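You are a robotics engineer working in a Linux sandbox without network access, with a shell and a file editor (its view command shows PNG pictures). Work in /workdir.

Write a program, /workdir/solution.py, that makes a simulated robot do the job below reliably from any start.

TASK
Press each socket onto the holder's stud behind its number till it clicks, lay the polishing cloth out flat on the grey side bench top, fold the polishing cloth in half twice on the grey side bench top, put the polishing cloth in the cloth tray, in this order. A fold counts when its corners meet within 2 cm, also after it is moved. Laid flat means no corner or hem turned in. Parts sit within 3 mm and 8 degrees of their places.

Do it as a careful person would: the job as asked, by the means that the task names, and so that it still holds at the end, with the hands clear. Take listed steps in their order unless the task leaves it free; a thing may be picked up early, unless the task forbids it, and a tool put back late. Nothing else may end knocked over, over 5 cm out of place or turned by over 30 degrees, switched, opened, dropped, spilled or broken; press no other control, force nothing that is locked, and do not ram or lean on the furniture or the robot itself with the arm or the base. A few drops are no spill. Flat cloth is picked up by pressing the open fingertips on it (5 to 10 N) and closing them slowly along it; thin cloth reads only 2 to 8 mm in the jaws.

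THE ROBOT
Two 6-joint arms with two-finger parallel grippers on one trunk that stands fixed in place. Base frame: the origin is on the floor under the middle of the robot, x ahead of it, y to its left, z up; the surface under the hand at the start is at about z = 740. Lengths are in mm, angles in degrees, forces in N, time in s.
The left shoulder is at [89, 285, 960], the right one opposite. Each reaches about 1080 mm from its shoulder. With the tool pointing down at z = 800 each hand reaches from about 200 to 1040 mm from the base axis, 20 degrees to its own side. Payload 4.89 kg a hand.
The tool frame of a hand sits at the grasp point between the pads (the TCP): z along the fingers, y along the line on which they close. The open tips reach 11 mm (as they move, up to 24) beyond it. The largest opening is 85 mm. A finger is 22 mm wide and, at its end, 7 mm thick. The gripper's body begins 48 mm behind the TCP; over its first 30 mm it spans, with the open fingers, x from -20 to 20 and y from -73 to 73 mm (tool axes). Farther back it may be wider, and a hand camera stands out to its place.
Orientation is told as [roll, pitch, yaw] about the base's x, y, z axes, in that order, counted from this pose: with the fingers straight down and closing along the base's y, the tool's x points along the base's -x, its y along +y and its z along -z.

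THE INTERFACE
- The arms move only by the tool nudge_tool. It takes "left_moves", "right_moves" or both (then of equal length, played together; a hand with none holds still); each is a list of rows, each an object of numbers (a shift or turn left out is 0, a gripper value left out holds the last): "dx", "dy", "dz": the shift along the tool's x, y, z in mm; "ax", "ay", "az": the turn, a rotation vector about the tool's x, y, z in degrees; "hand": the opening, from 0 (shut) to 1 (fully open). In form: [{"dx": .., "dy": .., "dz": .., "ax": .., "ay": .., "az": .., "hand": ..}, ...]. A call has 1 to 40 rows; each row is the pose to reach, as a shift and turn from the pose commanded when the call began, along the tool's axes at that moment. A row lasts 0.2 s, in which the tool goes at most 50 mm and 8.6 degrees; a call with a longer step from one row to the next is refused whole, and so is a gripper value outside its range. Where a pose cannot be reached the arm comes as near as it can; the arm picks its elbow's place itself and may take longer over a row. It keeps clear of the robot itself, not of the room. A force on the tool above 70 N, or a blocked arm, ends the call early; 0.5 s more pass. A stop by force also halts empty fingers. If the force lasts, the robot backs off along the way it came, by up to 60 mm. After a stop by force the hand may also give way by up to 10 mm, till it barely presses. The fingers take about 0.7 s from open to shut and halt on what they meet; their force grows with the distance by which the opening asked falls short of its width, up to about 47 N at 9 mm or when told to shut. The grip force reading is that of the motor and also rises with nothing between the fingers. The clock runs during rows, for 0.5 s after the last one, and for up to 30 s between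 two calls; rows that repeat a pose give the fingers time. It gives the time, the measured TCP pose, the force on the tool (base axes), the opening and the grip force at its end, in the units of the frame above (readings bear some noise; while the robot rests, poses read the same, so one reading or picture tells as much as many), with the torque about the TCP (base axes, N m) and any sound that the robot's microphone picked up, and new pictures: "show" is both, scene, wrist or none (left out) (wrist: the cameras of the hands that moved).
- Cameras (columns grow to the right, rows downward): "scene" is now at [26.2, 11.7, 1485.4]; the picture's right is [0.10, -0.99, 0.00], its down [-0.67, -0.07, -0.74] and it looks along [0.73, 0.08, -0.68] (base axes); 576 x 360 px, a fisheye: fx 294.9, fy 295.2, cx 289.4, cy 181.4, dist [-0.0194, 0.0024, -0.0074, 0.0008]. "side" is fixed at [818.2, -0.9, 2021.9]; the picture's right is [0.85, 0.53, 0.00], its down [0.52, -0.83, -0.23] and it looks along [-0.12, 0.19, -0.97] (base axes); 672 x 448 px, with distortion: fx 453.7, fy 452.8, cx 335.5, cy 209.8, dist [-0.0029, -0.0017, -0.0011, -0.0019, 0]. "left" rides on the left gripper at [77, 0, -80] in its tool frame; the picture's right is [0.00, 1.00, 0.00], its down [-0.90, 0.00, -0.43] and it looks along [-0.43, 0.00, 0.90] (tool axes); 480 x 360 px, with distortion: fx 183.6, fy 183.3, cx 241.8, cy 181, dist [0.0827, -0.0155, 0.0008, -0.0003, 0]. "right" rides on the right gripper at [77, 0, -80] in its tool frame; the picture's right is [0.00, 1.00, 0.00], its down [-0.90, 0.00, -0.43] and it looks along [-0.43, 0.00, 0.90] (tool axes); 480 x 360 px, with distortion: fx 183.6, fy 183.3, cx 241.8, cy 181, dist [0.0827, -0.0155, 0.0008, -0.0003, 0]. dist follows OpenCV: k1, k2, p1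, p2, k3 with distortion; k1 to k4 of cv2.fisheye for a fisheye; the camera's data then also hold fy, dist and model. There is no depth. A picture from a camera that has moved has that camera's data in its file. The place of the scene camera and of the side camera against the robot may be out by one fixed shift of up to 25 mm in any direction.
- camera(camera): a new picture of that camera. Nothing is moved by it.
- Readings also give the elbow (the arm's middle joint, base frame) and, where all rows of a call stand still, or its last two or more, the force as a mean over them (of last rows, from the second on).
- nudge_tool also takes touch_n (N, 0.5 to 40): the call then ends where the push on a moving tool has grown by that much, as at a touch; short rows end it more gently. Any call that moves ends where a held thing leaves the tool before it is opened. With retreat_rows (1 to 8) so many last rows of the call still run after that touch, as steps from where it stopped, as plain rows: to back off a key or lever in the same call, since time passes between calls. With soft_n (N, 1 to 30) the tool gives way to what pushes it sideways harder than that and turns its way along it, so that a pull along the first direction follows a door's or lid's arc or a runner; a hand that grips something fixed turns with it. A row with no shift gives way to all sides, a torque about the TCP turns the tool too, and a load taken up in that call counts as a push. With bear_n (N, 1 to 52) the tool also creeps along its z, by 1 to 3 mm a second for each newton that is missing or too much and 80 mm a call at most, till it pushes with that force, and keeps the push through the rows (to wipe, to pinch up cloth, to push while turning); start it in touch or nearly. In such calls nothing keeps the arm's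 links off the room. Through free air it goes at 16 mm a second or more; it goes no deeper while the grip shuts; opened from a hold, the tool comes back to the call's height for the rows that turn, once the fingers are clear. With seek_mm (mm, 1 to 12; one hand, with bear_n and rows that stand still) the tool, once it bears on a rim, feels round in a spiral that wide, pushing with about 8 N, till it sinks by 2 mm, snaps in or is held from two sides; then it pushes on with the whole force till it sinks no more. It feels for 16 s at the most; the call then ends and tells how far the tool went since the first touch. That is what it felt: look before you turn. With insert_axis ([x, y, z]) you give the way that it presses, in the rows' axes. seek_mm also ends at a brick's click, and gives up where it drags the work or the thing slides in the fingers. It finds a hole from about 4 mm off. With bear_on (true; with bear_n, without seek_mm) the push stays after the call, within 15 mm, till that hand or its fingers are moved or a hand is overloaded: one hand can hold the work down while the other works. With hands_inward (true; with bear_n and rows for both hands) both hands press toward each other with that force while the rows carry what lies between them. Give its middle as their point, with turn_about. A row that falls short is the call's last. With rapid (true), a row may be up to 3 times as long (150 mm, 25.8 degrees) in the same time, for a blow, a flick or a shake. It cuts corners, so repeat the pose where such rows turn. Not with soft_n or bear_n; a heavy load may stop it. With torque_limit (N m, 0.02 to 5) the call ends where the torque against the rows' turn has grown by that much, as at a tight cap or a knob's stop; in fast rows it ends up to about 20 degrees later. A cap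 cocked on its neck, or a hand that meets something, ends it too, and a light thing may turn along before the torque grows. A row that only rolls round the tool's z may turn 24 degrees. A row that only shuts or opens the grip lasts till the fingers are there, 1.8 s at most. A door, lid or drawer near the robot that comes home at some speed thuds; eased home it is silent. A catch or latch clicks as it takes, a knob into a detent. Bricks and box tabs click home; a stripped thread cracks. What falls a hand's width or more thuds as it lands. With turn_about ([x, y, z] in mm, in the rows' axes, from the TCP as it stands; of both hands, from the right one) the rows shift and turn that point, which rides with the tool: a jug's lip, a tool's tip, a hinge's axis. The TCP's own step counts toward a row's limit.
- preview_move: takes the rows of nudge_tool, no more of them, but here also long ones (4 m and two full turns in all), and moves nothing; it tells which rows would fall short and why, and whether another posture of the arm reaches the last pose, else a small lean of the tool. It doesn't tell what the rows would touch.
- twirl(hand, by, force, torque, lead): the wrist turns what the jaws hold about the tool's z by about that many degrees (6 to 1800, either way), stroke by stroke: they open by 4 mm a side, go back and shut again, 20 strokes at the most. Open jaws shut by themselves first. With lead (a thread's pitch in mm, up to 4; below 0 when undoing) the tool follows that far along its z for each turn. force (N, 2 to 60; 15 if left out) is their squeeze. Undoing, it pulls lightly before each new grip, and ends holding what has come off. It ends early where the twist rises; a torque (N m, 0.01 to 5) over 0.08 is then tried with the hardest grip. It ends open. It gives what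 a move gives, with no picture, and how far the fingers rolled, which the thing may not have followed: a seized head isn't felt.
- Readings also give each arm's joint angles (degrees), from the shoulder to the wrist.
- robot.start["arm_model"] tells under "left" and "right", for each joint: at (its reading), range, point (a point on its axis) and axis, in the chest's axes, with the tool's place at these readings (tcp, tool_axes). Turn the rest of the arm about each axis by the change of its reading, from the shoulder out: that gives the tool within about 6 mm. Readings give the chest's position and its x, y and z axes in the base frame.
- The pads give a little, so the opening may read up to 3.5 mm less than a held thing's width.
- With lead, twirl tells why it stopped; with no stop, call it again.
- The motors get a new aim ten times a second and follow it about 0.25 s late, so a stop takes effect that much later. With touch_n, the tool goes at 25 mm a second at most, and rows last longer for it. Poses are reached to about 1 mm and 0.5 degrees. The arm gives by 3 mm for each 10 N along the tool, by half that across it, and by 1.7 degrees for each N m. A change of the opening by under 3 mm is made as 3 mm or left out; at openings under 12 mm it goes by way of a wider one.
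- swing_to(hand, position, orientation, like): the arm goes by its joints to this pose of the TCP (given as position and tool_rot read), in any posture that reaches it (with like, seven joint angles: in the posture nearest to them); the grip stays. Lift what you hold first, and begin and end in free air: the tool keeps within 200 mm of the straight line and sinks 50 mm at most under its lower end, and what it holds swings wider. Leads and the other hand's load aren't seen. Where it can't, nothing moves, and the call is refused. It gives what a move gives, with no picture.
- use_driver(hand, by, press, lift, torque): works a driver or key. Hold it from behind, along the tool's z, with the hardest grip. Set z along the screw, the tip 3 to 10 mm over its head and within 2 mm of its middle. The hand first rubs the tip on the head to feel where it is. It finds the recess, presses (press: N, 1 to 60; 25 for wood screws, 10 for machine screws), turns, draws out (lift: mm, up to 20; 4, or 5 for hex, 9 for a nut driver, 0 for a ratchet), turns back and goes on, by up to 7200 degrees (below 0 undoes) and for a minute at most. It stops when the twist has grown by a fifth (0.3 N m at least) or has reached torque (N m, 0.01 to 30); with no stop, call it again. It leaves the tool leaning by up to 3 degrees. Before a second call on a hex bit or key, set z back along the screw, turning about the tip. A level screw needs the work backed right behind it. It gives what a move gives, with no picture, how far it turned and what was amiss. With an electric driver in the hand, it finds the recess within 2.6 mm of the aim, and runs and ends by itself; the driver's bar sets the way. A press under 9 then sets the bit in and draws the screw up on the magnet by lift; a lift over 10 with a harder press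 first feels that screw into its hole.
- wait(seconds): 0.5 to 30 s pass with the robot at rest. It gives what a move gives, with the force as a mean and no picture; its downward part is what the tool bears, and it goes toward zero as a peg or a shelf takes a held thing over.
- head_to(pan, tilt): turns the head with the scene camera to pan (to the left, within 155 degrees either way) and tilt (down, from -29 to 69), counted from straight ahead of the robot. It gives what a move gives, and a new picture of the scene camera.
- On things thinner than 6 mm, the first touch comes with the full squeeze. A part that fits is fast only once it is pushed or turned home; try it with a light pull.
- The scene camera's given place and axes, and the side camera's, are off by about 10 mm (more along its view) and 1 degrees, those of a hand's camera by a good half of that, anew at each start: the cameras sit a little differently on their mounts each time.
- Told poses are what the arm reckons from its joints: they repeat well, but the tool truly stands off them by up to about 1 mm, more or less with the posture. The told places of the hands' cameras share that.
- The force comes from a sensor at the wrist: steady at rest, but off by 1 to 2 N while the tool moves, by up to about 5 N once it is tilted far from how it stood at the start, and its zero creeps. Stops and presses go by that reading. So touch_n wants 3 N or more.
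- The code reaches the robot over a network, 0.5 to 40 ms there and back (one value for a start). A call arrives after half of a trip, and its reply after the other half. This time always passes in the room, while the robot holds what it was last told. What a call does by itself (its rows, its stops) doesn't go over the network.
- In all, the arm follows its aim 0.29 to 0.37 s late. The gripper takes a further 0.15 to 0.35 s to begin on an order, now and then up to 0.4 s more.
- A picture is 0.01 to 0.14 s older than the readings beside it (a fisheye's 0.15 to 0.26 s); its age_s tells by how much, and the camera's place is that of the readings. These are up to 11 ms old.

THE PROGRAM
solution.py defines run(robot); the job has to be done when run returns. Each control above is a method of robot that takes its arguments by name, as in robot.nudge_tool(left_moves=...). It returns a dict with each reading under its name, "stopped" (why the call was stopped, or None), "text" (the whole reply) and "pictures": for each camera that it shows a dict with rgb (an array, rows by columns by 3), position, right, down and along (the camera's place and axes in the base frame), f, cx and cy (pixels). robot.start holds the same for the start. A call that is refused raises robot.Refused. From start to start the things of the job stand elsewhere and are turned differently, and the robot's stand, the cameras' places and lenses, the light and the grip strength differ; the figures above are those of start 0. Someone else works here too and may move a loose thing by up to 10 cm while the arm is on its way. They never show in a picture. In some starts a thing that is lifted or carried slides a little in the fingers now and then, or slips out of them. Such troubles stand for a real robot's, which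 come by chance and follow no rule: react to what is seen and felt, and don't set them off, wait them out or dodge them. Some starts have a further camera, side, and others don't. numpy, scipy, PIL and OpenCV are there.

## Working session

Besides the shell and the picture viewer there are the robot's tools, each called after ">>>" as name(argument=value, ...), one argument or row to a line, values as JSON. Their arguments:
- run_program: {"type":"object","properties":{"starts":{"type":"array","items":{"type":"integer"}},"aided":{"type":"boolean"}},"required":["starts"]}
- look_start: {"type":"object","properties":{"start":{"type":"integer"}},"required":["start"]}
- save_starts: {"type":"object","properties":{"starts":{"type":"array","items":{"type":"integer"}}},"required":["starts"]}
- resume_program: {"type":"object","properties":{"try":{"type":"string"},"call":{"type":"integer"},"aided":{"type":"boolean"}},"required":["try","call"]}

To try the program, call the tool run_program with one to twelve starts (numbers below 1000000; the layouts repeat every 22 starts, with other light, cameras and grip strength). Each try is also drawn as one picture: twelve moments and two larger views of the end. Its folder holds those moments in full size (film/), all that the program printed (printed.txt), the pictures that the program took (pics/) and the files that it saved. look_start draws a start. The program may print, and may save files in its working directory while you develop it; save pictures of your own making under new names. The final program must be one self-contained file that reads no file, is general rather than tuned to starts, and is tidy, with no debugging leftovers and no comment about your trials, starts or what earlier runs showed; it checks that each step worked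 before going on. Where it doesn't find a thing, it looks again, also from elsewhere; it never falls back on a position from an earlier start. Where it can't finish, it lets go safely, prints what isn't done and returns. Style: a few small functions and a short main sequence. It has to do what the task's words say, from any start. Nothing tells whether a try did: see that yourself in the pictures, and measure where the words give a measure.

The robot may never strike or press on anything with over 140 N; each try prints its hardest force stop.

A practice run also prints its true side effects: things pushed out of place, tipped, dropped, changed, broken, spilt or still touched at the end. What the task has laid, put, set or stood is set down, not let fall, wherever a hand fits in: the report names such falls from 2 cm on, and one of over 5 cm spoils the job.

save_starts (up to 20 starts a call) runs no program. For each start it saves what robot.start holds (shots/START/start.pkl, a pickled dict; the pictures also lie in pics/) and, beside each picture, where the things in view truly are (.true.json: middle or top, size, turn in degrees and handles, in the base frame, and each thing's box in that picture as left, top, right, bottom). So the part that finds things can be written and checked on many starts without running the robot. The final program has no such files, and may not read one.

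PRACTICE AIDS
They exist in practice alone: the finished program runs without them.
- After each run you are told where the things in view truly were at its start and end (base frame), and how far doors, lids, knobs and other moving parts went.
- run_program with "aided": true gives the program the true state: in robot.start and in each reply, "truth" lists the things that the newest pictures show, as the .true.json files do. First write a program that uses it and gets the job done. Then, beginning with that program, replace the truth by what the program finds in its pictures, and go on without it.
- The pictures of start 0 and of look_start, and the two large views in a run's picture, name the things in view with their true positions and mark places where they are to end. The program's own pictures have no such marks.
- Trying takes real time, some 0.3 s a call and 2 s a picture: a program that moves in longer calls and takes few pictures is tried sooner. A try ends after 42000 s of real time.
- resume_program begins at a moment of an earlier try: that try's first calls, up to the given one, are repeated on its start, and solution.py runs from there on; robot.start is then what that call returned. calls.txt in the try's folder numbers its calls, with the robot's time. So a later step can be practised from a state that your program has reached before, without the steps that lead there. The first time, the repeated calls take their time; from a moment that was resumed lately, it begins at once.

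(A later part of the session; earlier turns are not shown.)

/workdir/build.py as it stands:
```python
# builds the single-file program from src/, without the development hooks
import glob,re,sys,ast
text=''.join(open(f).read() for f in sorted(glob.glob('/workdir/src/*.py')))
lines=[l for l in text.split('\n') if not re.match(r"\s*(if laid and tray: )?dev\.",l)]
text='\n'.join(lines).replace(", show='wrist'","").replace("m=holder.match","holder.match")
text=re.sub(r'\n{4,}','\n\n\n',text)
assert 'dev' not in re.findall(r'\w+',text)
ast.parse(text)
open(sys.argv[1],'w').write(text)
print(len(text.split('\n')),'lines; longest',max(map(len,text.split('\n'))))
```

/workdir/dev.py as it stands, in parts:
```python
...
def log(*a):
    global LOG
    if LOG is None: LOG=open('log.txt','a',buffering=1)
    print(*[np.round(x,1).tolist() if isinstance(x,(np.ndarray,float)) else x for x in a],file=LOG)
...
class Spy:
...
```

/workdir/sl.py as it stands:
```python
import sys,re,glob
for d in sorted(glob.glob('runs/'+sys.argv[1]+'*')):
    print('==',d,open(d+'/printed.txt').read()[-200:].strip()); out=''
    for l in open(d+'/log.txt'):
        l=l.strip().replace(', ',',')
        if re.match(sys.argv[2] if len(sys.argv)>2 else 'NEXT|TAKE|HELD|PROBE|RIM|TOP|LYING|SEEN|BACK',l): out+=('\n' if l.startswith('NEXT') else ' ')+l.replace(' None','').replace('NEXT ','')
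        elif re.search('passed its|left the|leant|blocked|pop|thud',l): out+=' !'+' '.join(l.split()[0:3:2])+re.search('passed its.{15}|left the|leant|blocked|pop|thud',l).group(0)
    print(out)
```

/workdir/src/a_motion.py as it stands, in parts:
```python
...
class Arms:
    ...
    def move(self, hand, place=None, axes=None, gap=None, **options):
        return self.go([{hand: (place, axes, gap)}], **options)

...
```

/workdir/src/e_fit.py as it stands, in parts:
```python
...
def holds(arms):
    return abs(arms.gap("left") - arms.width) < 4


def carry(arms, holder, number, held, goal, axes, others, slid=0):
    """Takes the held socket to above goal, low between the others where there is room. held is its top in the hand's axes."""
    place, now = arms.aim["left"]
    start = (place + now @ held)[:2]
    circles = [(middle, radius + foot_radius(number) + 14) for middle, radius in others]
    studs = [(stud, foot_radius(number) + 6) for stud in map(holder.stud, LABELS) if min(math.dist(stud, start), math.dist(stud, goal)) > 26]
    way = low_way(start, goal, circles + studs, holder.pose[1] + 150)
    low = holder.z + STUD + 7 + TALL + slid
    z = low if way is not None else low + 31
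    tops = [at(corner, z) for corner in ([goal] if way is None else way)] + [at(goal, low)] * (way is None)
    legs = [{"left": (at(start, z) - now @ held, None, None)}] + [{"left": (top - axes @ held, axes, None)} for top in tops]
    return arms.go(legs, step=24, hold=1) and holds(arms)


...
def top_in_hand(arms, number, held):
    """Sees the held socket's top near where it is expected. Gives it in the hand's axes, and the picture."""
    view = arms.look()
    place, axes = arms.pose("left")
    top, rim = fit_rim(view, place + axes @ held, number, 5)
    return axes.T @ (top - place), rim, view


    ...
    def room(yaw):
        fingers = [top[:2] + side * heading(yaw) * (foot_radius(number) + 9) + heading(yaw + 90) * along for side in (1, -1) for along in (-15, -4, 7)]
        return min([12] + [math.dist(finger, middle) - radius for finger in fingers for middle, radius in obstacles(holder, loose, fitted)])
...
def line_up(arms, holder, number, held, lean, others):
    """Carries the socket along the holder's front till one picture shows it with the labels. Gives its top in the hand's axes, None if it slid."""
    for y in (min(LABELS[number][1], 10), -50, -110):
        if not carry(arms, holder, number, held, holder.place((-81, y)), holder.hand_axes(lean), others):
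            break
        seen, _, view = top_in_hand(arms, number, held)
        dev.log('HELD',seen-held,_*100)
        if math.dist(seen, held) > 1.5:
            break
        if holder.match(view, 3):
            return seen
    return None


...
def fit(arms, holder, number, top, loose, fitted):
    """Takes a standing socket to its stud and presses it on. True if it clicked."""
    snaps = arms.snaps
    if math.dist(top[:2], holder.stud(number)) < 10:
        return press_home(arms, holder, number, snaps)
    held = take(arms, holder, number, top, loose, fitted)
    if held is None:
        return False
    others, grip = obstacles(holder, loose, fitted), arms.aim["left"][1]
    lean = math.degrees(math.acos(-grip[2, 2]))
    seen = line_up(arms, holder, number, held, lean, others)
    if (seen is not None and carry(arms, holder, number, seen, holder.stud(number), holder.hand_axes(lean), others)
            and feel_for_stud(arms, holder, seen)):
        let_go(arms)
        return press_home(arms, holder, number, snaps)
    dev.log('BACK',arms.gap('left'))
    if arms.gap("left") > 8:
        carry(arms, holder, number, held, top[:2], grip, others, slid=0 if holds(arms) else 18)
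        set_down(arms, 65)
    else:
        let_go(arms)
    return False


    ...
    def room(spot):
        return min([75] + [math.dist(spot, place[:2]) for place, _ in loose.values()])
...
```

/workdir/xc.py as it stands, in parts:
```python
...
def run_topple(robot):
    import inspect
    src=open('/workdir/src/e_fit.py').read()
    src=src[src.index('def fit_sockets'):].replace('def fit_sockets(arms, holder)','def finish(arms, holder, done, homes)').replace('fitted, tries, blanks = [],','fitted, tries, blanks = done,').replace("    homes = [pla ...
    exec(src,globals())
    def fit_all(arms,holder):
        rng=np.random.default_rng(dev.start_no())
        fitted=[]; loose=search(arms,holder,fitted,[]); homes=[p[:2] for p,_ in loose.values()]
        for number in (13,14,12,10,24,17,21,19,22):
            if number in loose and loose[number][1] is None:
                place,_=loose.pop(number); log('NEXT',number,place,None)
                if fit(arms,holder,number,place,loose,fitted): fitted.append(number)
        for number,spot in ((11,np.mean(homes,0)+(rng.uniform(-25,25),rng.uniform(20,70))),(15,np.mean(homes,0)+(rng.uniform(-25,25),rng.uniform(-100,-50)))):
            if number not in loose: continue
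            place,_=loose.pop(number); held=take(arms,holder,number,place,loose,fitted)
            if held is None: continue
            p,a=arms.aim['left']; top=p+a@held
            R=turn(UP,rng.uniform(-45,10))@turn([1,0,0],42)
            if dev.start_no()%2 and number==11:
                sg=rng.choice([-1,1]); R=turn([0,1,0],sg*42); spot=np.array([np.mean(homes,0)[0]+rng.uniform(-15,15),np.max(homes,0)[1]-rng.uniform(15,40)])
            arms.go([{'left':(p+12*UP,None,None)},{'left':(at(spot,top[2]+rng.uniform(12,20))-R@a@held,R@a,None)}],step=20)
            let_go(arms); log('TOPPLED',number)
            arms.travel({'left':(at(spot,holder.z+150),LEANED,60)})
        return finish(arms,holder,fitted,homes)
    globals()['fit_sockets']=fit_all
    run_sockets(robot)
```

```bash
cd /workdir && python - <<'E'
p='src/e_fit.py'; s=open(p).read()
def rep(a,b):
    global s
    assert s.count(a)==1,a
    s=s.replace(a,b)
rep('''def carry(arms, holder, number, held, goal, axes, others, slid=0):
    """Takes the held socket to above goal, low between the others where there is room. held is its top in the hand's axes."""
''','''def carry(arms, holder, number, held, goal, axes, others, slid=0):
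    """Takes the held socket to above goal, low between the others where there is room. False if it touched something or was lost.

    held is its top in the hand's axes; slid allows for its hanging lower than that."""
''')
rep('''    legs = [{"left": (at(start, z) - now @ held, None, None)}] + [{"left": (top - axes @ held, axes, None)} for top in tops]
    return arms.go(legs, step=24, hold=1) and holds(arms)
''','''    lifted = abs((place + now @ held)[2] - z) < 2 or arms.move("left", at(start, z) - now @ held, step=24)
    return lifted and arms.go([{"left": (top - axes @ held, axes, None)} for top in tops], step=24, hold=1, touch_n=3.5) and holds(arms)
''')
rep('''        seen, _, view = top_in_hand(arms, number, held)
        dev.log('HELD',seen-held,_*100)
        if math.dist(seen, held) > 1.5:
''','''        seen, rim, view = top_in_hand(arms, number, held)
        dev.log('HELD',seen-held,rim*100)
        if rim < 0.45 or math.dist(seen, held) > 1.5:
''')
rep("others, slid=0 if holds(arms) else 18)","others, slid=18)")
open(p,'w').write(s)
E
cat > solution.py <<'E'
import sys; sys.path.insert(0,'/workdir')
import xc, dev
def run(robot):
    xc.run(dev.Spy(robot))
E
sed -n '/^def run_sockets/,/^def /p' xc.py | head -20; grep -n "^def run" xc.py; python sl.py 058_start82 'NEXT|INHAND|HELD|PROBE|TOP|LYING|BACK' | cut -c1-260;  python sl.py 058_start71 'NEXT|PROBE|TOP|LYING|BACK' | cut -c1-200 | tail -22
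```

```text
def run_sockets(robot):
    arms=Arms(dev.Spy(robot))
    try: put_sockets_on(arms); log('DONE')
    except Trouble as t: print('Not done',t)

def run_lean(robot):
62:def run_sockets(robot):
67:def run_lean(robot):
80:def run_topple(robot):
== runs/058_start82 

13 [630.4,377.3,782.7] INHAND [0.0,-0.4,0.0] 99.7 HELD [-0.1,0.3,-0.1] 99.7 PROBE True 6.3 TOP True [-0.5,0.5,-0.1] [-1.6,0.6,7.1]
14 [630.7,570.8,782.7] INHAND [-0.1,1.1,-0.0] 99.6 HELD [0.0,0.1,0.0] 99.9 PROBE True 5.6 TOP True [1.5,-0.4,0.0] [2.1,-1.5,7.1]
12 [570.2,353.2,782.7] INHAND [-0.1,-0.0,-0.1] 99.5 HELD [-0.4,-0.1,-0.2] 99.5 PROBE True 4.4 TOP True [1.0,-1.0,0.1] [2.3,-0.2,7.5]
10 [570.6,498.3,782.7] INHAND [-0.1,-1.0,-0.1] 99.6 HELD [0.1,-0.2,0.1] 99.8 PROBE True 4.0 TOP True [-0.1,0.8,-0.1] [-0.6,-0.4,5.5]
24 [630.4,328.8,782.7] INHAND [0.1,-0.3,0.0] 97.6 HELD [-0.1,0.5,-0.1] 98.4 PROBE True 5.0 TOP True [0.0,0.3,-0.1] [-1.4,0.3,6.8]
17 [601.7,435.0,782.7] INHAND [1.8,-0.7,1.0] -25.0 HELD [0.0,-0.4,0.0] 97.6 PROBE True 5.1 TOP True [-0.0,-0.4,0.1] [-1.5,-0.9,6.5]
21 [630.5,522.6,782.7] INHAND [-0.2,0.3,-0.1] 99.1 HELD [-0.1,0.1,-0.0] 99.3 PROBE True 5.1 TOP True [0.0,-0.1,-0.1] [-1.4,0.0,7.5]
22 [570.8,546.6,782.7] INHAND [-0.1,1.2,-0.0] 97.5 HELD [-0.1,-0.4,-0.0] 97.7 PROBE True 2.6 TOP True [-0.8,-0.3,-0.1] [-1.4,-0.4,7.3] INHAND [-0.1,-0.6,-0.1] 99.8 TOPPLED 11 INHAND [-0.2,0.1,-0.1] 99.5 TOPPLED 15
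15 [588.0,392.9,755.7] 240 LYING 15 117.2 [585.8,394.5,755.7] 240
15 [602.9,363.5,755.7] 180 LYING 15 118.1 [601.6,362.4,755.7] 180
15 [602.5,405.8,782.7] INHAND [0.1,0.7,0.1] 99.3 HELD [-0.1,-0.3,-0.1] 99.5 PROBE True 5.4 TOP True [0.2,-0.2,0.0] [-1.4,-0.2,8.4]
19 [562.0,445.1,757.8] 282 LYING 19 139.0 [562.4,444.6,757.8] 282
19 [600.7,400.0,757.8] 186 LYING 19 129.9 [603.3,399.4,757.8] 186
19 [602.7,450.3,782.7] INHAND [-0.1,0.0,-0.0] 96.0 HELD [0.0,0.2,0.0] 97.0 PROBE False 5.1 TOP True [-0.9,1.6,-0.3] [-0.7,0.0,6.5]
11 [621.2,516.2,755.7] 246 LYING 11 102.0 [622.0,515.7,755.7] 246
11 [601.8,408.0,755.7] 186 LYING 11 111.1 [600.1,410.8,755.7] 180
11 [602.6,449.1,782.7] INHAND [-0.2,0.6,-0.1] 99.7 HELD [0.1,-0.3,0.0] 99.8 HELD [0.2,-0.3,0.1] 99.7 PROBE True 4.6 TOP True [0.4,0.3,0.0] [-1.0,-1.0,6.3]

13 [730.4,377.9,781.8] PROBE True 5.1 TOP True [0.1,-0.5,0.0] [0.6,-0.4,3.9]
14 [730.5,571.7,781.8] !#63 carryleft the BACK 0.0
12 [670.7,353.4,781.8] PROBE True 5.0 TOP True [-0.3,-0.6,-0.3] [0.2,-0.3,4.0]
10 [670.7,498.8,781.8] PROBE True 6.3 TOP True [-1.2,-0.6,-0.5] [6.6,1.8,39.3]
24 [730.4,329.3,781.8] PROBE True 5.3 TOP True [-0.8,-0.6,-0.1] [-0.3,0.4,4.0]
17 [730.8,426.3,781.8] PROBE True 5.5 TOP True [0.0,-0.3,0.0] [-0.3,-0.3,4.4]
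21 [730.6,523.5,781.8] PROBE True 5.4 TOP True [0.7,0.0,0.0] [1.0,0.2,3.6]
19 [670.1,450.3,781.8] PROBE True 6.5 TOP True [0.9,-0.2,0.0] [0.6,-0.4,4.0]
22 [670.6,547.2,781.8] PROBE True 4.9 TOP True [-0.3,-0.5,0.1] [0.2,0.3,4.7] TOPPLED 11 TOPPLED 15
14 [713.7,375.1,754.8] 228 LYING 14 110.8 [712.0,371.3,754.8] 234
14 [705.5,409.3,754.8] 180 LYING 14 106.9 [702.8,409.9,754.8] 180
15 [704.1,450.9,781.8] PROBE True 2.9 TOP True [-0.8,-0.3,-0.2] [-0.4,-0.7,3.8]
14 [761.3,555.0,754.8] 6 LYING 14 90.1 [760.7,552.4,754.8] 12
14 [904.0,378.6,754.8] 48 LYING 14 118.4 [902.8,377.8,754.8] 54
14 [709.8,416.0,754.8] 186 LYING 14 132.2 [707.7,416.3,754.8] 180
14 [703.3,449.9,781.8] PROBE True 9.5 TOP True [-0.1,-0.0,-0.2] [-0.4,0.1,3.4]
11 [768.3,557.4,754.8] 6 LYING 11 105.9 [760.4,552.8,754.8] 6
11 [703.6,413.1,754.8] 0 LYING 11 109.5 [705.6,410.2,754.8] 0
11 [714.5,405.9,754.8] 90 LYING 11 108.2 [714.6,410.0,754.8] 90
11 [703.4,407.1,754.8] 186 LYING 11 109.9 [704.4,410.2,754.8] 180
11 [703.3,451.3,781.8] PROBE True 4.7 TOP True [-0.3,-0.5,-0.1] [-0.7,0.0,4.2]
```

```bash
cd /workdir && cp solution.py driver.py && python build.py solution.py && python - <<'E'
import ast,re
s=open('/workdir/solution.py').read(); t=ast.parse(s)
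names=re.findall(r'\w+',s)
for n in ast.walk(t):
    if isinstance(n,(ast.FunctionDef,ast.ClassDef)) and names.count(n.name)<2: print('unused def',n.name)
    if isinstance(n,ast.Assign):
        for x in ast.walk(n):
            if isinstance(x,ast.Name) and isinstance(x.ctx,ast.Store) and names.count(x.id)<2: print('unused name',x.id)
for f in ast.walk(t):
    if isinstance(f,ast.FunctionDef):
        st={x.id for x in ast.walk(f) if isinstance(x,ast.Name) and isinstance(x.ctx,ast.Store)}|{a.arg for a in f.args.args}
        ld={x.id for x in ast.walk(f) if isinstance(x,ast.Name) and isinstance(x.ctx,ast.Load)}
        if st-ld-{'_','self'}: print(f.name,'unused',st-ld-{'_','self'})
import builtins,symtable
ns={}; exec(compile(s,'s','exec'),ns)
def walk(tb):
    for sym in tb.get_symbols():
        if sym.is_global() and sym.is_referenced() and sym.get_name() not in ns and not hasattr(builtins,sym.get_name()): print('undefined',tb.get_name(),sym.get_name())
    for c in tb.get_children(): walk(c)
walk(symtable.symtable(s,'s','exec'))
print([l for l in s.split('\n') if '#' in l])
E
```

```text
1352 lines; longest 161
undefined top hand
undefined top side
undefined top number
undefined top y
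undefined top angle
['# ---------------------------------------------------------------- geometry', '# ---------------------------------------------------------------- motion', '# ---------------------------------------------------------------- pictures', '# ---------------------------------------------------------------- the holder', "# Middles of the number labels on the holder's plate; each stud stands straight behind its label.", "# Heights of the bench top, the pan's floor and the studs' tops, counted from the plate.", '# The left hand closes along x and leans to the right, which keeps its forearm off the wall beside the bench.', '# ---------------------------------------------------------------- seeing the sockets', '# ---------------------------------------------------------------- handling the sockets', '# ---------------------------------------------------------------- seeing the bench, the tray and the cloth', '# ---------------------------------------------------------------- handling the tray and the cloth', '# ---------------------------------------------------------------- spreading the cloth', '# ---------------------------------------------------------------- the job']
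```

>>> run_program(
  starts=[100,101,102,103,104,105,106,107,108,109],
)

```text
start 100: the program ran to its end; ended at 966 s after 481 calls; force stops 0; side effects: none; picture: runs/059_start100/film.png
truly, at the start (base frame, mm): ten millimetre socket middle [620.0, 399.0, 763.0], turned -90.0 degrees; eleven millimetre socket middle [680.0, 375.0, 763.0], turned -53.0 degrees; twelve millimetre socket middle [620.0, 253.0, 763.0], turned -16.0 degrees; thirteen millimetre socket middle [680.0, 278.0, 763.0], turned 21.0 degrees; fourteen millimetre socket middle [680.0, 472.0, 763.0], turned 58.0 degrees; fifteen millimetre socket middle [620.0, 302.0, 763.0], turned 95.0 degrees; seventeen millimetre socket middle [680.0, 326.0, 763.0], turned 132.0 degrees; nineteen millimetre socket middle [620.0, 350.0, 763.0], turned 169.0 degrees; twenty-one millimetre socket middle [680.0, 423.0, 763.0], turned -154.0 degrees; twenty-two millimetre socket middle [620.0, 447.0, 763.0], turned -117.0 degrees; twenty-four millimetre socket middle [680.0, 229.0, 763.0], turned -80.0 degrees; polishing cloth middle [759.0, -40.0, 765.0], its own corners [[755.0, 91.0, 741.0], [740.0, -32.0, 741.0], [697.0, -152.0, 745.0], [843.0, -76.0, 741.0]], 23% lying open; grey side bench top top [863.0, 45.0, 740.0], turned -90.0 degrees; cloth tray inside top [726.0, -227.0, 744.0], turned -92.0 degrees; draining pan middle [650.0, 350.0, 746.0], turned -90.0 degrees; cloth tray middle [726.0, -227.0, 757.0], turned -92.0 degrees
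truly, at the end (base frame, mm): ten millimetre socket middle [856.0, 429.0, 771.0], turned -90.0 degrees; eleven millimetre socket middle [856.0, 387.0, 771.0], turned -53.0 degrees; twelve millimetre socket middle [856.0, 345.0, 771.0], turned -14.0 degrees; thirteen millimetre socket middle [857.0, 303.0, 771.0], turned 22.0 degrees; fourteen millimetre socket middle [857.0, 261.0, 771.0], turned 59.0 degrees; fifteen millimetre socket middle [857.0, 219.0, 771.0], turned 97.0 degrees; seventeen millimetre socket middle [794.0, 426.0, 771.0], turned 130.0 degrees; nineteen millimetre socket middle [794.0, 375.0, 771.0], turned 169.0 degrees; twenty-one millimetre socket middle [795.0, 324.0, 771.0], turned -154.0 degrees; twenty-two millimetre socket middle [795.0, 273.0, 771.0], turned -116.0 degrees; twenty-four millimetre socket middle [795.0, 222.0, 771.0], turned -79.0 degrees; polishing cloth middle [735.0, -221.0, 747.0], its own corners [[821.0, -150.0, 752.0], [815.0, -150.0, 752.0], [823.0, -150.0, 747.0], [820.0, -150.0, 748.0]], 26% lying open; grey side bench top top [863.0, 45.0, 740.0], turned -90.0 degrees; cloth tray inside top [726.0, -223.0, 744.0], turned -92.0 degrees; draining pan middle [650.0, 350.0, 746.0], turned -90.0 degrees; cloth tray middle [726.0, -223.0, 757.0], turned -92.0 degrees

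start 101: the program ran to its end; ended at 1369 s after 630 calls; force stops 0; side effects: none; picture: runs/059_start101/film.png
truly, at the start (base frame, mm): ten millimetre socket middle [620.0, 399.0, 763.0], turned -90.0 degrees; eleven millimetre socket middle [680.0, 375.0, 763.0], turned -53.0 degrees; twelve millimetre socket middle [620.0, 253.0, 763.0], turned -16.0 degrees; thirteen millimetre socket middle [680.0, 278.0, 763.0], turned 21.0 degrees; fourteen millimetre socket middle [680.0, 472.0, 763.0], turned 58.0 degrees; fifteen millimetre socket middle [620.0, 302.0, 763.0], turned 95.0 degrees; seventeen millimetre socket middle [680.0, 326.0, 763.0], turned 132.0 degrees; nineteen millimetre socket middle [620.0, 350.0, 763.0], turned 169.0 degrees; twenty-one millimetre socket middle [680.0, 423.0, 763.0], turned -154.0 degrees; twenty-two millimetre socket middle [620.0, 447.0, 763.0], turned -117.0 degrees; twenty-four millimetre socket middle [680.0, 229.0, 763.0], turned -80.0 degrees; polishing cloth middle [742.0, -32.0, 763.0], its own corners [[759.0, 88.0, 741.0], [738.0, -32.0, 741.0], [693.0, -145.0, 769.0], [685.0, 11.0, 774.0]], 20% lying open; grey side bench top top [863.0, 45.0, 740.0], turned -90.0 degrees; cloth tray inside top [705.0, -267.0, 744.0], turned -100.0 degrees; draining pan middle [650.0, 350.0, 746.0], turned -90.0 degrees; cloth tray middle [705.0, -267.0, 757.0], turned -100.0 degrees
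truly, at the end (base frame, mm): ten millimetre socket middle [857.0, 428.0, 771.0], turned -90.0 degrees; eleven millimetre socket middle [857.0, 386.0, 771.0], turned -53.0 degrees; twelve millimetre socket middle [857.0, 344.0, 771.0], turned -15.0 degrees; thirteen millimetre socket middle [857.0, 302.0, 771.0], turned 21.0 degrees; fourteen millimetre socket middle [857.0, 260.0, 771.0], turned 59.0 degrees; fifteen millimetre socket middle [857.0, 218.0, 771.0], turned 95.0 degrees; seventeen millimetre socket middle [795.0, 425.0, 771.0], turned 134.0 degrees; nineteen millimetre socket middle [795.0, 374.0, 771.0], turned 169.0 degrees; twenty-one millimetre socket middle [795.0, 323.0, 771.0], turned -154.0 degrees; twenty-two millimetre socket middle [795.0, 272.0, 771.0], turned -102.0 degrees; twenty-four millimetre socket middle [795.0, 221.0, 771.0], turned -80.0 degrees; polishing cloth middle [708.0, -251.0, 748.0], its own corners [[799.0, -194.0, 750.0], [804.0, -191.0, 745.0], [810.0, -194.0, 745.0], [798.0, -191.0, 749.0]], 26% lying open; grey side bench top top [863.0, 45.0, 740.0], turned -90.0 degrees; cloth tray inside top [704.0, -261.0, 744.0], turned -99.0 degrees; draining pan middle [650.0, 350.0, 746.0], turned -90.0 degrees; cloth tray middle [704.0, -261.0, 757.0], turned -99.0 degrees

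start 102: the program ran to its end; ended at 1120 s after 552 calls; force stops 0; side effects: none; picture: runs/059_start102/film.png
truly, at the start (base frame, mm): ten millimetre socket middle [570.0, 449.0, 763.0], turned -90.0 degrees; eleven millimetre socket middle [630.0, 425.0, 763.0], turned -53.0 degrees; twelve millimetre socket middle [570.0, 304.0, 763.0], turned -16.0 degrees; thirteen millimetre socket middle [630.0, 328.0, 763.0], turned 21.0 degrees; fourteen millimetre socket middle [630.0, 522.0, 763.0], turned 58.0 degrees; fifteen millimetre socket middle [570.0, 352.0, 763.0], turned 95.0 degrees; seventeen millimetre socket middle [630.0, 376.0, 763.0], turned 132.0 degrees; nineteen millimetre socket middle [570.0, 401.0, 763.0], turned 169.0 degrees; twenty-one millimetre socket middle [630.0, 473.0, 763.0], turned -154.0 degrees; twenty-two millimetre socket middle [570.0, 498.0, 763.0], turned -117.0 degrees; twenty-four millimetre socket middle [630.0, 279.0, 763.0], turned -80.0 degrees; polishing cloth middle [700.0, 8.0, 760.0], its own corners [[709.0, 138.0, 741.0], [690.0, 18.0, 741.0], [642.0, -115.0, 741.0], [689.0, -96.0, 752.0]], 20% lying open; grey side bench top top [813.0, 95.0, 740.0], turned -90.0 degrees; cloth tray inside top [652.0, -291.0, 744.0], turned -91.0 degrees; draining pan middle [600.0, 400.0, 746.0], turned -90.0 degrees; socket holder middle [770.0, 375.0, 751.0], turned -90.0 degrees
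truly, at the end (base frame, mm): ten millimetre socket middle [808.0, 478.0, 771.0], turned -90.0 degrees; eleven millimetre socket middle [808.0, 436.0, 771.0], turned -54.0 degrees; twelve millimetre socket middle [808.0, 394.0, 771.0], turned -15.0 degrees; thirteen millimetre socket middle [808.0, 352.0, 771.0], turned 22.0 degrees; fourteen millimetre socket middle [808.0, 310.0, 771.0], turned 58.0 degrees; fifteen millimetre socket middle [808.0, 268.0, 771.0], turned 97.0 degrees; seventeen millimetre socket middle [746.0, 475.0, 771.0], turned 134.0 degrees; nineteen millimetre socket middle [746.0, 424.0, 771.0], turned 170.0 degrees; twenty-one millimetre socket middle [746.0, 373.0, 771.0], turned -152.0 degrees; twenty-two millimetre socket middle [746.0, 322.0, 771.0], turned -115.0 degrees; twenty-four millimetre socket middle [746.0, 271.0, 771.0], turned -78.0 degrees; polishing cloth middle [653.0, -272.0, 748.0], its own corners [[738.0, -193.0, 745.0], [733.0, -198.0, 753.0], [735.0, -198.0, 748.0], [738.0, -195.0, 747.0]], 27% lying open; grey side bench top top [813.0, 95.0, 740.0], turned -90.0 degrees; cloth tray inside top [651.0, -282.0, 744.0], turned -91.0 degrees; draining pan middle [604.0, 399.0, 746.0], turned -89.0 degrees; cloth tray middle [651.0, -282.0, 757.0], turned -91.0 degrees

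start 103: the program ran to its end; ended at 1044 s after 496 calls; force stops 0; side effects: none; picture: runs/059_start103/film.png
truly, at the start (base frame, mm): ten millimetre socket middle [520.0, 399.0, 763.0], turned -90.0 degrees; eleven millimetre socket middle [580.0, 375.0, 763.0], turned -53.0 degrees; twelve millimetre socket middle [520.0, 254.0, 763.0], turned -16.0 degrees; thirteen millimetre socket middle [580.0, 278.0, 763.0], turned 21.0 degrees; fourteen millimetre socket middle [580.0, 472.0, 763.0], turned 58.0 degrees; fifteen millimetre socket middle [520.0, 302.0, 763.0], turned 95.0 degrees; seventeen millimetre socket middle [580.0, 326.0, 763.0], turned 132.0 degrees; nineteen millimetre socket middle [520.0, 351.0, 763.0], turned 169.0 degrees; twenty-one millimetre socket middle [580.0, 423.0, 763.0], turned -154.0 degrees; twenty-two millimetre socket middle [520.0, 448.0, 763.0], turned -117.0 degrees; twenty-four millimetre socket middle [580.0, 229.0, 763.0], turned -80.0 degrees; polishing cloth middle [650.0, -42.0, 760.0], its own corners [[659.0, 88.0, 741.0], [640.0, -32.0, 741.0], [592.0, -165.0, 741.0], [639.0, -146.0, 752.0]], 20% lying open; grey side bench top top [763.0, 45.0, 740.0], turned -90.0 degrees; cloth tray inside top [574.0, -338.0, 744.0], turned -86.0 degrees; draining pan middle [550.0, 350.0, 746.0], turned -90.0 degrees; socket holder middle [720.0, 325.0, 751.0], turned -90.0 degrees
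truly, at the end (base frame, mm): ten millimetre socket middle [758.0, 429.0, 771.0], turned -86.0 degrees; eleven millimetre socket middle [757.0, 387.0, 771.0], turned -57.0 degrees; twelve millimetre socket middle [756.0, 345.0, 771.0], turned -13.0 degrees; thirteen millimetre socket middle [755.0, 303.0, 771.0], turned 20.0 degrees; fourteen millimetre socket middle [754.0, 261.0, 771.0], turned 57.0 degrees; fifteen millimetre socket middle [753.0, 219.0, 771.0], turned 94.0 degrees; seventeen millimetre socket middle [696.0, 427.0, 771.0], turned 116.0 degrees; nineteen millimetre socket middle [695.0, 377.0, 771.0], turned 77.0 degrees; twenty-one millimetre socket middle [693.0, 326.0, 771.0], turned -155.0 degrees; twenty-two millimetre socket middle [692.0, 275.0, 771.0], turned -118.0 degrees; twenty-four millimetre socket middle [691.0, 224.0, 771.0], turned -80.0 degrees; polishing cloth middle [578.0, -329.0, 748.0], its own corners [[654.0, -242.0, 745.0], [644.0, -245.0, 755.0], [652.0, -247.0, 749.0], [655.0, -245.0, 747.0]], 27% lying open; grey side bench top top [763.0, 45.0, 740.0], turned -90.0 degrees; cloth tray inside top [577.0, -333.0, 744.0], turned -87.0 degrees; draining pan middle [550.0, 350.0, 746.0], turned -90.0 degrees; cloth tray middle [577.0, -333.0, 757.0], turned -87.0 degrees

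start 104: the program ran to its end; ended at 979 s after 479 calls; force stops 0; side effects: none; picture: runs/059_start104/film.png
truly, at the start (base frame, mm): ten millimetre socket middle [570.0, 499.0, 763.0], turned -90.0 degrees; eleven millimetre socket middle [630.0, 475.0, 763.0], turned -53.0 degrees; twelve millimetre socket middle [570.0, 354.0, 763.0], turned -16.0 degrees; thirteen millimetre socket middle [630.0, 378.0, 763.0], turned 21.0 degrees; fourteen millimetre socket middle [630.0, 572.0, 763.0], turned 58.0 degrees; fifteen millimetre socket middle [570.0, 402.0, 763.0], turned 95.0 degrees; seventeen millimetre socket middle [630.0, 426.0, 763.0], turned 132.0 degrees; nineteen millimetre socket middle [560.0, 446.0, 757.0], turned -75.0 degrees; twenty-one millimetre socket middle [630.0, 523.0, 763.0], turned -154.0 degrees; twenty-two millimetre socket middle [570.0, 548.0, 763.0], turned -117.0 degrees; twenty-four millimetre socket middle [630.0, 329.0, 763.0], turned -80.0 degrees; polishing cloth middle [698.0, 61.0, 762.0], its own corners [[709.0, 188.0, 741.0], [690.0, 68.0, 741.0], [638.0, -51.0, 749.0], [656.0, -25.0, 756.0]], 18% lying open; grey side bench top top [813.0, 145.0, 740.0], turned -90.0 degrees; cloth tray inside top [680.0, -194.0, 744.0], turned -110.0 degrees; cloth tray middle [680.0, -194.0, 757.0], turned -110.0 degrees; draining pan middle [600.0, 450.0, 746.0], turned -90.0 degrees
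truly, at the end (base frame, mm): ten millimetre socket middle [807.0, 529.0, 771.0], turned -90.0 degrees; eleven millimetre socket middle [807.0, 487.0, 771.0], turned -53.0 degrees; twelve millimetre socket middle [807.0, 445.0, 771.0], turned -15.0 degrees; thirteen millimetre socket middle [806.0, 403.0, 771.0], turned 20.0 degrees; fourteen millimetre socket middle [806.0, 361.0, 771.0], turned 58.0 degrees; fifteen millimetre socket middle [806.0, 319.0, 771.0], turned 96.0 degrees; seventeen millimetre socket middle [745.0, 527.0, 771.0], turned 132.0 degrees; nineteen millimetre socket middle [745.0, 476.0, 771.0], turned -55.0 degrees; twenty-one millimetre socket middle [745.0, 425.0, 771.0], turned -153.0 degrees; twenty-two millimetre socket middle [744.0, 374.0, 771.0], turned -118.0 degrees; twenty-four millimetre socket middle [744.0, 323.0, 771.0], turned -80.0 degrees; polishing cloth middle [677.0, -200.0, 747.0], its own corners [[780.0, -150.0, 749.0], [772.0, -147.0, 750.0], [781.0, -150.0, 746.0], [780.0, -151.0, 747.0]], 27% lying open; grey side bench top top [813.0, 145.0, 740.0], turned -90.0 degrees; cloth tray inside top [682.0, -199.0, 744.0], turned -111.0 degrees; draining pan middle [609.0, 451.0, 746.0], turned -90.0 degrees; cloth tray middle [682.0, -199.0, 757.0], turned -111.0 degrees

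start 105: the program ran to its end; ended at 919 s after 445 calls; force stops 0; side effects: none; picture: runs/059_start105/film.png
truly, at the start (base frame, mm): ten millimetre socket middle [620.0, 449.0, 763.0], turned -90.0 degrees; eleven millimetre socket middle [680.0, 425.0, 763.0], turned -53.0 degrees; twelve millimetre socket middle [620.0, 303.0, 763.0], turned -16.0 degrees; thirteen millimetre socket middle [680.0, 328.0, 763.0], turned 21.0 degrees; fourteen millimetre socket middle [680.0, 522.0, 763.0], turned 58.0 degrees; fifteen millimetre socket middle [620.0, 352.0, 763.0], turned 95.0 degrees; seventeen millimetre socket middle [680.0, 376.0, 763.0], turned 132.0 degrees; nineteen millimetre socket middle [620.0, 400.0, 763.0], turned 169.0 degrees; twenty-one millimetre socket middle [680.0, 473.0, 763.0], turned -154.0 degrees; twenty-two millimetre socket middle [620.0, 497.0, 763.0], turned -117.0 degrees; twenty-four millimetre socket middle [680.0, 279.0, 763.0], turned -80.0 degrees; polishing cloth middle [750.0, 8.0, 760.0], its own corners [[759.0, 138.0, 741.0], [740.0, 18.0, 741.0], [692.0, -115.0, 741.0], [739.0, -96.0, 752.0]], 20% lying open; grey side bench top top [863.0, 95.0, 740.0], turned -90.0 degrees; cloth tray inside top [704.0, -253.0, 744.0], turned -89.0 degrees; draining pan middle [650.0, 400.0, 746.0], turned -90.0 degrees; socket holder middle [820.0, 375.0, 751.0], turned -90.0 degrees
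truly, at the end (base frame, mm): ten millimetre socket middle [856.0, 481.0, 771.0], turned -90.0 degrees; eleven millimetre socket middle [856.0, 439.0, 771.0], turned -53.0 degrees; twelve millimetre socket middle [856.0, 397.0, 771.0], turned -14.0 degrees; thirteen millimetre socket middle [857.0, 355.0, 771.0], turned 22.0 degrees; fourteen millimetre socket middle [857.0, 313.0, 771.0], turned 58.0 degrees; fifteen millimetre socket middle [858.0, 271.0, 771.0], turned 96.0 degrees; seventeen millimetre socket middle [794.0, 478.0, 771.0], turned 134.0 degrees; nineteen millimetre socket middle [794.0, 427.0, 771.0], turned 169.0 degrees; twenty-one millimetre socket middle [795.0, 376.0, 771.0], turned -153.0 degrees; twenty-two millimetre socket middle [795.0, 325.0, 771.0], turned -116.0 degrees; twenty-four millimetre socket middle [796.0, 274.0, 771.0], turned -79.0 degrees; polishing cloth middle [705.0, -245.0, 748.0], its own corners [[788.0, -165.0, 745.0], [773.0, -166.0, 754.0], [788.0, -170.0, 751.0], [790.0, -168.0, 749.0]], 26% lying open; grey side bench top top [863.0, 95.0, 740.0], turned -90.0 degrees; cloth tray inside top [703.0, -250.0, 744.0], turned -89.0 degrees; draining pan middle [650.0, 400.0, 746.0], turned -90.0 degrees; cloth tray middle [703.0, -250.0, 757.0], turned -89.0 degrees

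start 106: the program ran to its end; ended at 944 s after 448 calls; force stops 0; side effects: none; picture: runs/059_start106/film.png
truly, at the start (base frame, mm): ten millimetre socket middle [620.0, 399.0, 763.0], turned -90.0 degrees; eleven millimetre socket middle [680.0, 375.0, 763.0], turned -53.0 degrees; twelve millimetre socket middle [620.0, 253.0, 763.0], turned -16.0 degrees; thirteen millimetre socket middle [680.0, 278.0, 763.0], turned 21.0 degrees; fourteen millimetre socket middle [680.0, 472.0, 763.0], turned 58.0 degrees; fifteen millimetre socket middle [620.0, 302.0, 763.0], turned 95.0 degrees; seventeen millimetre socket middle [680.0, 326.0, 763.0], turned 132.0 degrees; nineteen millimetre socket middle [620.0, 350.0, 763.0], turned 169.0 degrees; twenty-one millimetre socket middle [680.0, 423.0, 763.0], turned -154.0 degrees; twenty-two millimetre socket middle [620.0, 447.0, 763.0], turned -117.0 degrees; twenty-four millimetre socket middle [680.0, 229.0, 763.0], turned -80.0 degrees; polishing cloth middle [750.0, -42.0, 760.0], its own corners [[759.0, 88.0, 741.0], [740.0, -32.0, 741.0], [692.0, -165.0, 741.0], [739.0, -146.0, 752.0]], 20% lying open; grey side bench top top [863.0, 45.0, 740.0], turned -90.0 degrees; cloth tray inside top [683.0, -312.0, 744.0], turned -95.0 degrees; draining pan middle [650.0, 350.0, 746.0], turned -90.0 degrees; cloth tray middle [683.0, -312.0, 757.0], turned -95.0 degrees
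truly, at the end (base frame, mm): ten millimetre socket middle [860.0, 430.0, 771.0], turned -90.0 degrees; eleven millimetre socket middle [860.0, 388.0, 771.0], turned -53.0 degrees; twelve millimetre socket middle [859.0, 346.0, 771.0], turned -16.0 degrees; thirteen millimetre socket middle [859.0, 304.0, 771.0], turned 20.0 degrees; fourteen millimetre socket middle [859.0, 262.0, 771.0], turned 57.0 degrees; fifteen millimetre socket middle [858.0, 220.0, 771.0], turned 95.0 degrees; seventeen millimetre socket middle [798.0, 427.0, 771.0], turned 131.0 degrees; nineteen millimetre socket middle [798.0, 376.0, 771.0], turned 168.0 degrees; twenty-one millimetre socket middle [797.0, 325.0, 771.0], turned -154.0 degrees; twenty-two millimetre socket middle [797.0, 274.0, 771.0], turned -118.0 degrees; twenty-four millimetre socket middle [796.0, 223.0, 771.0], turned -80.0 degrees; polishing cloth middle [676.0, -308.0, 747.0], its own corners [[766.0, -244.0, 749.0], [768.0, -241.0, 748.0], [769.0, -240.0, 745.0], [759.0, -244.0, 753.0]], 26% lying open; grey side bench top top [863.0, 45.0, 740.0], turned -90.0 degrees; cloth tray inside top [683.0, -313.0, 744.0], turned -95.0 degrees; draining pan middle [650.0, 350.0, 746.0], turned -90.0 degrees; cloth tray middle [683.0, -313.0, 757.0], turned -95.0 degrees

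start 107: the program ran to its end; ended at 1110 s after 536 calls; force stops 0; side effects: none; picture: runs/059_start107/film.png
truly, at the start (base frame, mm): ten millimetre socket middle [520.0, 449.0, 763.0], turned -90.0 degrees; eleven millimetre socket middle [580.0, 425.0, 763.0], turned -53.0 degrees; twelve millimetre socket middle [520.0, 304.0, 763.0], turned -16.0 degrees; thirteen millimetre socket middle [580.0, 328.0, 763.0], turned 21.0 degrees; fourteen millimetre socket middle [580.0, 522.0, 763.0], turned 58.0 degrees; fifteen millimetre socket middle [520.0, 352.0, 763.0], turned 95.0 degrees; seventeen millimetre socket middle [580.0, 376.0, 763.0], turned 132.0 degrees; nineteen millimetre socket middle [520.0, 401.0, 763.0], turned 169.0 degrees; twenty-one millimetre socket middle [580.0, 473.0, 763.0], turned -154.0 degrees; twenty-two millimetre socket middle [520.0, 498.0, 763.0], turned -117.0 degrees; twenty-four millimetre socket middle [580.0, 279.0, 763.0], turned -80.0 degrees; polishing cloth middle [650.0, 8.0, 760.0], its own corners [[659.0, 138.0, 741.0], [640.0, 18.0, 741.0], [592.0, -115.0, 741.0], [639.0, -96.0, 752.0]], 20% lying open; grey side bench top top [763.0, 95.0, 740.0], turned -90.0 degrees; cloth tray inside top [611.0, -277.0, 744.0], turned -68.0 degrees; draining pan middle [550.0, 400.0, 746.0], turned -90.0 degrees; cloth tray middle [611.0, -277.0, 757.0], turned -68.0 degrees
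truly, at the end (base frame, mm): ten millimetre socket middle [764.0, 481.0, 771.0], turned -91.0 degrees; eleven millimetre socket middle [764.0, 439.0, 771.0], turned -54.0 degrees; twelve millimetre socket middle [764.0, 397.0, 771.0], turned -15.0 degrees; thirteen millimetre socket middle [764.0, 355.0, 771.0], turned 20.0 degrees; fourteen millimetre socket middle [763.0, 313.0, 771.0], turned 57.0 degrees; fifteen millimetre socket middle [763.0, 271.0, 771.0], turned 94.0 degrees; seventeen millimetre socket middle [702.0, 478.0, 771.0], turned 132.0 degrees; nineteen millimetre socket middle [702.0, 427.0, 771.0], turned 169.0 degrees; twenty-one millimetre socket middle [702.0, 376.0, 771.0], turned -147.0 degrees; twenty-two millimetre socket middle [701.0, 325.0, 771.0], turned -117.0 degrees; twenty-four millimetre socket middle [701.0, 274.0, 771.0], turned -80.0 degrees; polishing cloth middle [613.0, -273.0, 747.0], its own corners [[654.0, -169.0, 751.0], [656.0, -169.0, 749.0], [658.0, -167.0, 746.0], [655.0, -172.0, 745.0]], 27% lying open; grey side bench top top [763.0, 95.0, 740.0], turned -90.0 degrees; cloth tray inside top [611.0, -274.0, 744.0], turned -69.0 degrees; draining pan middle [550.0, 400.0, 746.0], turned -90.0 degrees; cloth tray middle [611.0, -274.0, 757.0], turned -69.0 degrees

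start 108: the program ran to its end; ended at 996 s after 476 calls; force stops 0; side effects: none; picture: runs/059_start108/film.png
truly, at the start (base frame, mm): ten millimetre socket middle [620.0, 399.0, 763.0], turned -90.0 degrees; eleven millimetre socket middle [680.0, 375.0, 763.0], turned -53.0 degrees; twelve millimetre socket middle [620.0, 253.0, 763.0], turned -16.0 degrees; thirteen millimetre socket middle [680.0, 278.0, 763.0], turned 21.0 degrees; fourteen millimetre socket middle [680.0, 472.0, 763.0], turned 58.0 degrees; fifteen millimetre socket middle [620.0, 302.0, 763.0], turned 95.0 degrees; seventeen millimetre socket middle [680.0, 326.0, 763.0], turned 132.0 degrees; nineteen millimetre socket middle [620.0, 350.0, 763.0], turned 169.0 degrees; twenty-one millimetre socket middle [680.0, 423.0, 763.0], turned -154.0 degrees; twenty-two millimetre socket middle [620.0, 447.0, 763.0], turned -117.0 degrees; twenty-four millimetre socket middle [680.0, 229.0, 763.0], turned -80.0 degrees; polishing cloth middle [750.0, -42.0, 760.0], its own corners [[759.0, 88.0, 741.0], [740.0, -32.0, 741.0], [692.0, -165.0, 741.0], [739.0, -146.0, 752.0]], 20% lying open; grey side bench top top [863.0, 45.0, 740.0], turned -90.0 degrees; cloth tray inside top [682.0, -330.0, 744.0], turned -88.0 degrees; draining pan middle [650.0, 350.0, 746.0], turned -90.0 degrees; socket holder middle [820.0, 325.0, 751.0], turned -90.0 degrees
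truly, at the end (base frame, mm): ten millimetre socket middle [862.0, 433.0, 771.0], turned -91.0 degrees; eleven millimetre socket middle [861.0, 391.0, 771.0], turned -54.0 degrees; twelve millimetre socket middle [861.0, 349.0, 771.0], turned -15.0 degrees; thirteen millimetre socket middle [861.0, 307.0, 771.0], turned 20.0 degrees; fourteen millimetre socket middle [861.0, 265.0, 771.0], turned 58.0 degrees; fifteen millimetre socket middle [860.0, 223.0, 771.0], turned 95.0 degrees; seventeen millimetre socket middle [800.0, 431.0, 771.0], turned 131.0 degrees; nineteen millimetre socket middle [799.0, 380.0, 771.0], turned 168.0 degrees; twenty-one millimetre socket middle [799.0, 329.0, 771.0], turned 117.0 degrees; twenty-two millimetre socket middle [799.0, 278.0, 771.0], turned -118.0 degrees; twenty-four millimetre socket middle [799.0, 227.0, 771.0], turned -80.0 degrees; polishing cloth middle [693.0, -312.0, 747.0], its own corners [[776.0, -234.0, 745.0], [772.0, -240.0, 754.0], [776.0, -239.0, 748.0], [778.0, -236.0, 746.0]], 27% lying open; grey side bench top top [863.0, 45.0, 740.0], turned -90.0 degrees; cloth tray inside top [684.0, -323.0, 744.0], turned -88.0 degrees; draining pan middle [650.0, 350.0, 746.0], turned -90.0 degrees; cloth tray middle [684.0, -323.0, 757.0], turned -88.0 degrees

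start 109: the program ran to its end; ended at 998 s after 476 calls; force stops 0; side effects: none; picture: runs/059_start109/film.png
truly, at the start (base frame, mm): ten millimetre socket middle [620.0, 399.0, 763.0], turned -90.0 degrees; eleven millimetre socket middle [680.0, 375.0, 763.0], turned -53.0 degrees; twelve millimetre socket middle [620.0, 253.0, 763.0], turned -16.0 degrees; thirteen millimetre socket middle [680.0, 278.0, 763.0], turned 21.0 degrees; fourteen millimetre socket middle [680.0, 472.0, 763.0], turned 58.0 degrees; fifteen millimetre socket middle [620.0, 302.0, 763.0], turned 95.0 degrees; seventeen millimetre socket middle [680.0, 326.0, 763.0], turned 132.0 degrees; nineteen millimetre socket middle [620.0, 350.0, 763.0], turned 169.0 degrees; twenty-one millimetre socket middle [680.0, 423.0, 763.0], turned -154.0 degrees; twenty-two millimetre socket middle [620.0, 447.0, 763.0], turned -117.0 degrees; twenty-four millimetre socket middle [680.0, 229.0, 763.0], turned -80.0 degrees; polishing cloth middle [750.0, -42.0, 760.0], its own corners [[759.0, 88.0, 741.0], [740.0, -32.0, 741.0], [692.0, -165.0, 741.0], [739.0, -146.0, 752.0]], 20% lying open; grey side bench top top [863.0, 45.0, 740.0], turned -90.0 degrees; cloth tray inside top [706.0, -325.0, 744.0], turned -102.0 degrees; draining pan middle [650.0, 350.0, 746.0], turned -90.0 degrees; cloth tray middle [706.0, -325.0, 757.0], turned -102.0 degrees
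truly, at the end (base frame, mm): ten millimetre socket middle [860.0, 430.0, 771.0], turned -90.0 degrees; eleven millimetre socket middle [860.0, 388.0, 771.0], turned -53.0 degrees; twelve millimetre socket middle [860.0, 346.0, 771.0], turned -15.0 degrees; thirteen millimetre socket middle [861.0, 304.0, 771.0], turned 21.0 degrees; fourteen millimetre socket middle [861.0, 262.0, 771.0], turned 57.0 degrees; fifteen millimetre socket middle [861.0, 220.0, 771.0], turned 96.0 degrees; seventeen millimetre socket middle [798.0, 427.0, 771.0], turned 132.0 degrees; nineteen millimetre socket middle [798.0, 376.0, 771.0], turned 169.0 degrees; twenty-one millimetre socket middle [799.0, 325.0, 771.0], turned -169.0 degrees; twenty-two millimetre socket middle [799.0, 274.0, 771.0], turned 178.0 degrees; twenty-four millimetre socket middle [799.0, 223.0, 771.0], turned -79.0 degrees; polishing cloth middle [710.0, -316.0, 747.0], its own corners [[802.0, -265.0, 758.0], [809.0, -269.0, 751.0], [810.0, -261.0, 750.0], [806.0, -259.0, 745.0]], 27% lying open; grey side bench top top [863.0, 45.0, 740.0], turned -90.0 degrees; cloth tray inside top [706.0, -325.0, 744.0], turned -102.0 degrees; draining pan middle [650.0, 350.0, 746.0], turned -90.0 degrees; cloth tray middle [706.0, -325.0, 757.0], turned -102.0 degrees
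```

```bash
cd /workdir && cp solution.py solution_059.py && ls runs/059_start100 && for d in runs/059_*; do echo "$d: $(cat $d/printed.txt | tr '\n' ' ' | cut -c1-300)"; done; head -3 runs/059_start100/calls.txt; python - <<'E'
import numpy as np, itertools
C={100:[[821,-150,752],[815,-150,752],[823,-150,747],[820,-150,748]],
101:[[799,-194,750],[804,-191,745],[810,-194,745],[798,-191,749]],
102:[[738,-193,745],[733,-198,753],[735,-198,748],[738,-195,747]],
103:[[654,-242,745],[644,-245,755],[652,-247,749],[655,-245,747]],
104:[[780,-150,749],[772,-147,750],[781,-150,746],[780,-151,747]],
105:[[788,-165,745],[773,-166,754],[788,-170,751],[790,-168,749]],
106:[[766,-244,749],[768,-241,748],[769,-240,745],[759,-244,753]],
107:[[654,-169,751],[656,-169,749],[658,-167,746],[655,-172,745]],
108:[[776,-234,745],[772,-240,754],[776,-239,748],[778,-236,746]],
109:[[802,-265,758],[809,-269,751],[810,-261,750],[806,-259,745]]}
for k,c in C.items():
    c=np.array(c,float); print(k,[round(float(np.linalg.norm(c[i]-c[j])),1) for i,j in itertools.combinations(range(4),2)], 'max',round(max(np.linalg.norm(a-b) for a in c for b in c),1))
E
```

```text
calls.txt
film
film.png
pics
printed.txt
solution.py
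runs/059_start100: 
runs/059_start101: 
runs/059_start102: 
runs/059_start103: 
runs/059_start104: 
runs/059_start105: 
runs/059_start106: 
runs/059_start107: 
runs/059_start108: 
runs/059_start109: 
1 2.3 s nudge_tool
2 4.1 s nudge_tool
3 4.1 s camera
100 [6.0, 5.4, 4.1, 9.4, 6.4, 3.2] max 9.4
101 [7.7, 12.1, 3.3, 6.7, 7.2, 13.0] max 13.0
102 [10.7, 6.6, 2.8, 5.4, 8.4, 4.4] max 10.7
103 [14.5, 6.7, 3.7, 10.2, 13.6, 4.1] max 14.5
104 [8.6, 3.2, 2.2, 10.3, 9.4, 1.7] max 10.3
105 [17.5, 7.8, 5.4, 15.8, 17.8, 3.5] max 17.8
106 [3.7, 6.4, 8.1, 3.3, 10.7, 13.4] max 13.4
107 [2.8, 6.7, 6.8, 4.1, 5.1, 5.9] max 6.8
108 [11.5, 5.8, 3.0, 7.3, 10.8, 4.1] max 11.5
109 [10.7, 12.0, 14.9, 8.1, 12.0, 6.7] max 14.9
```

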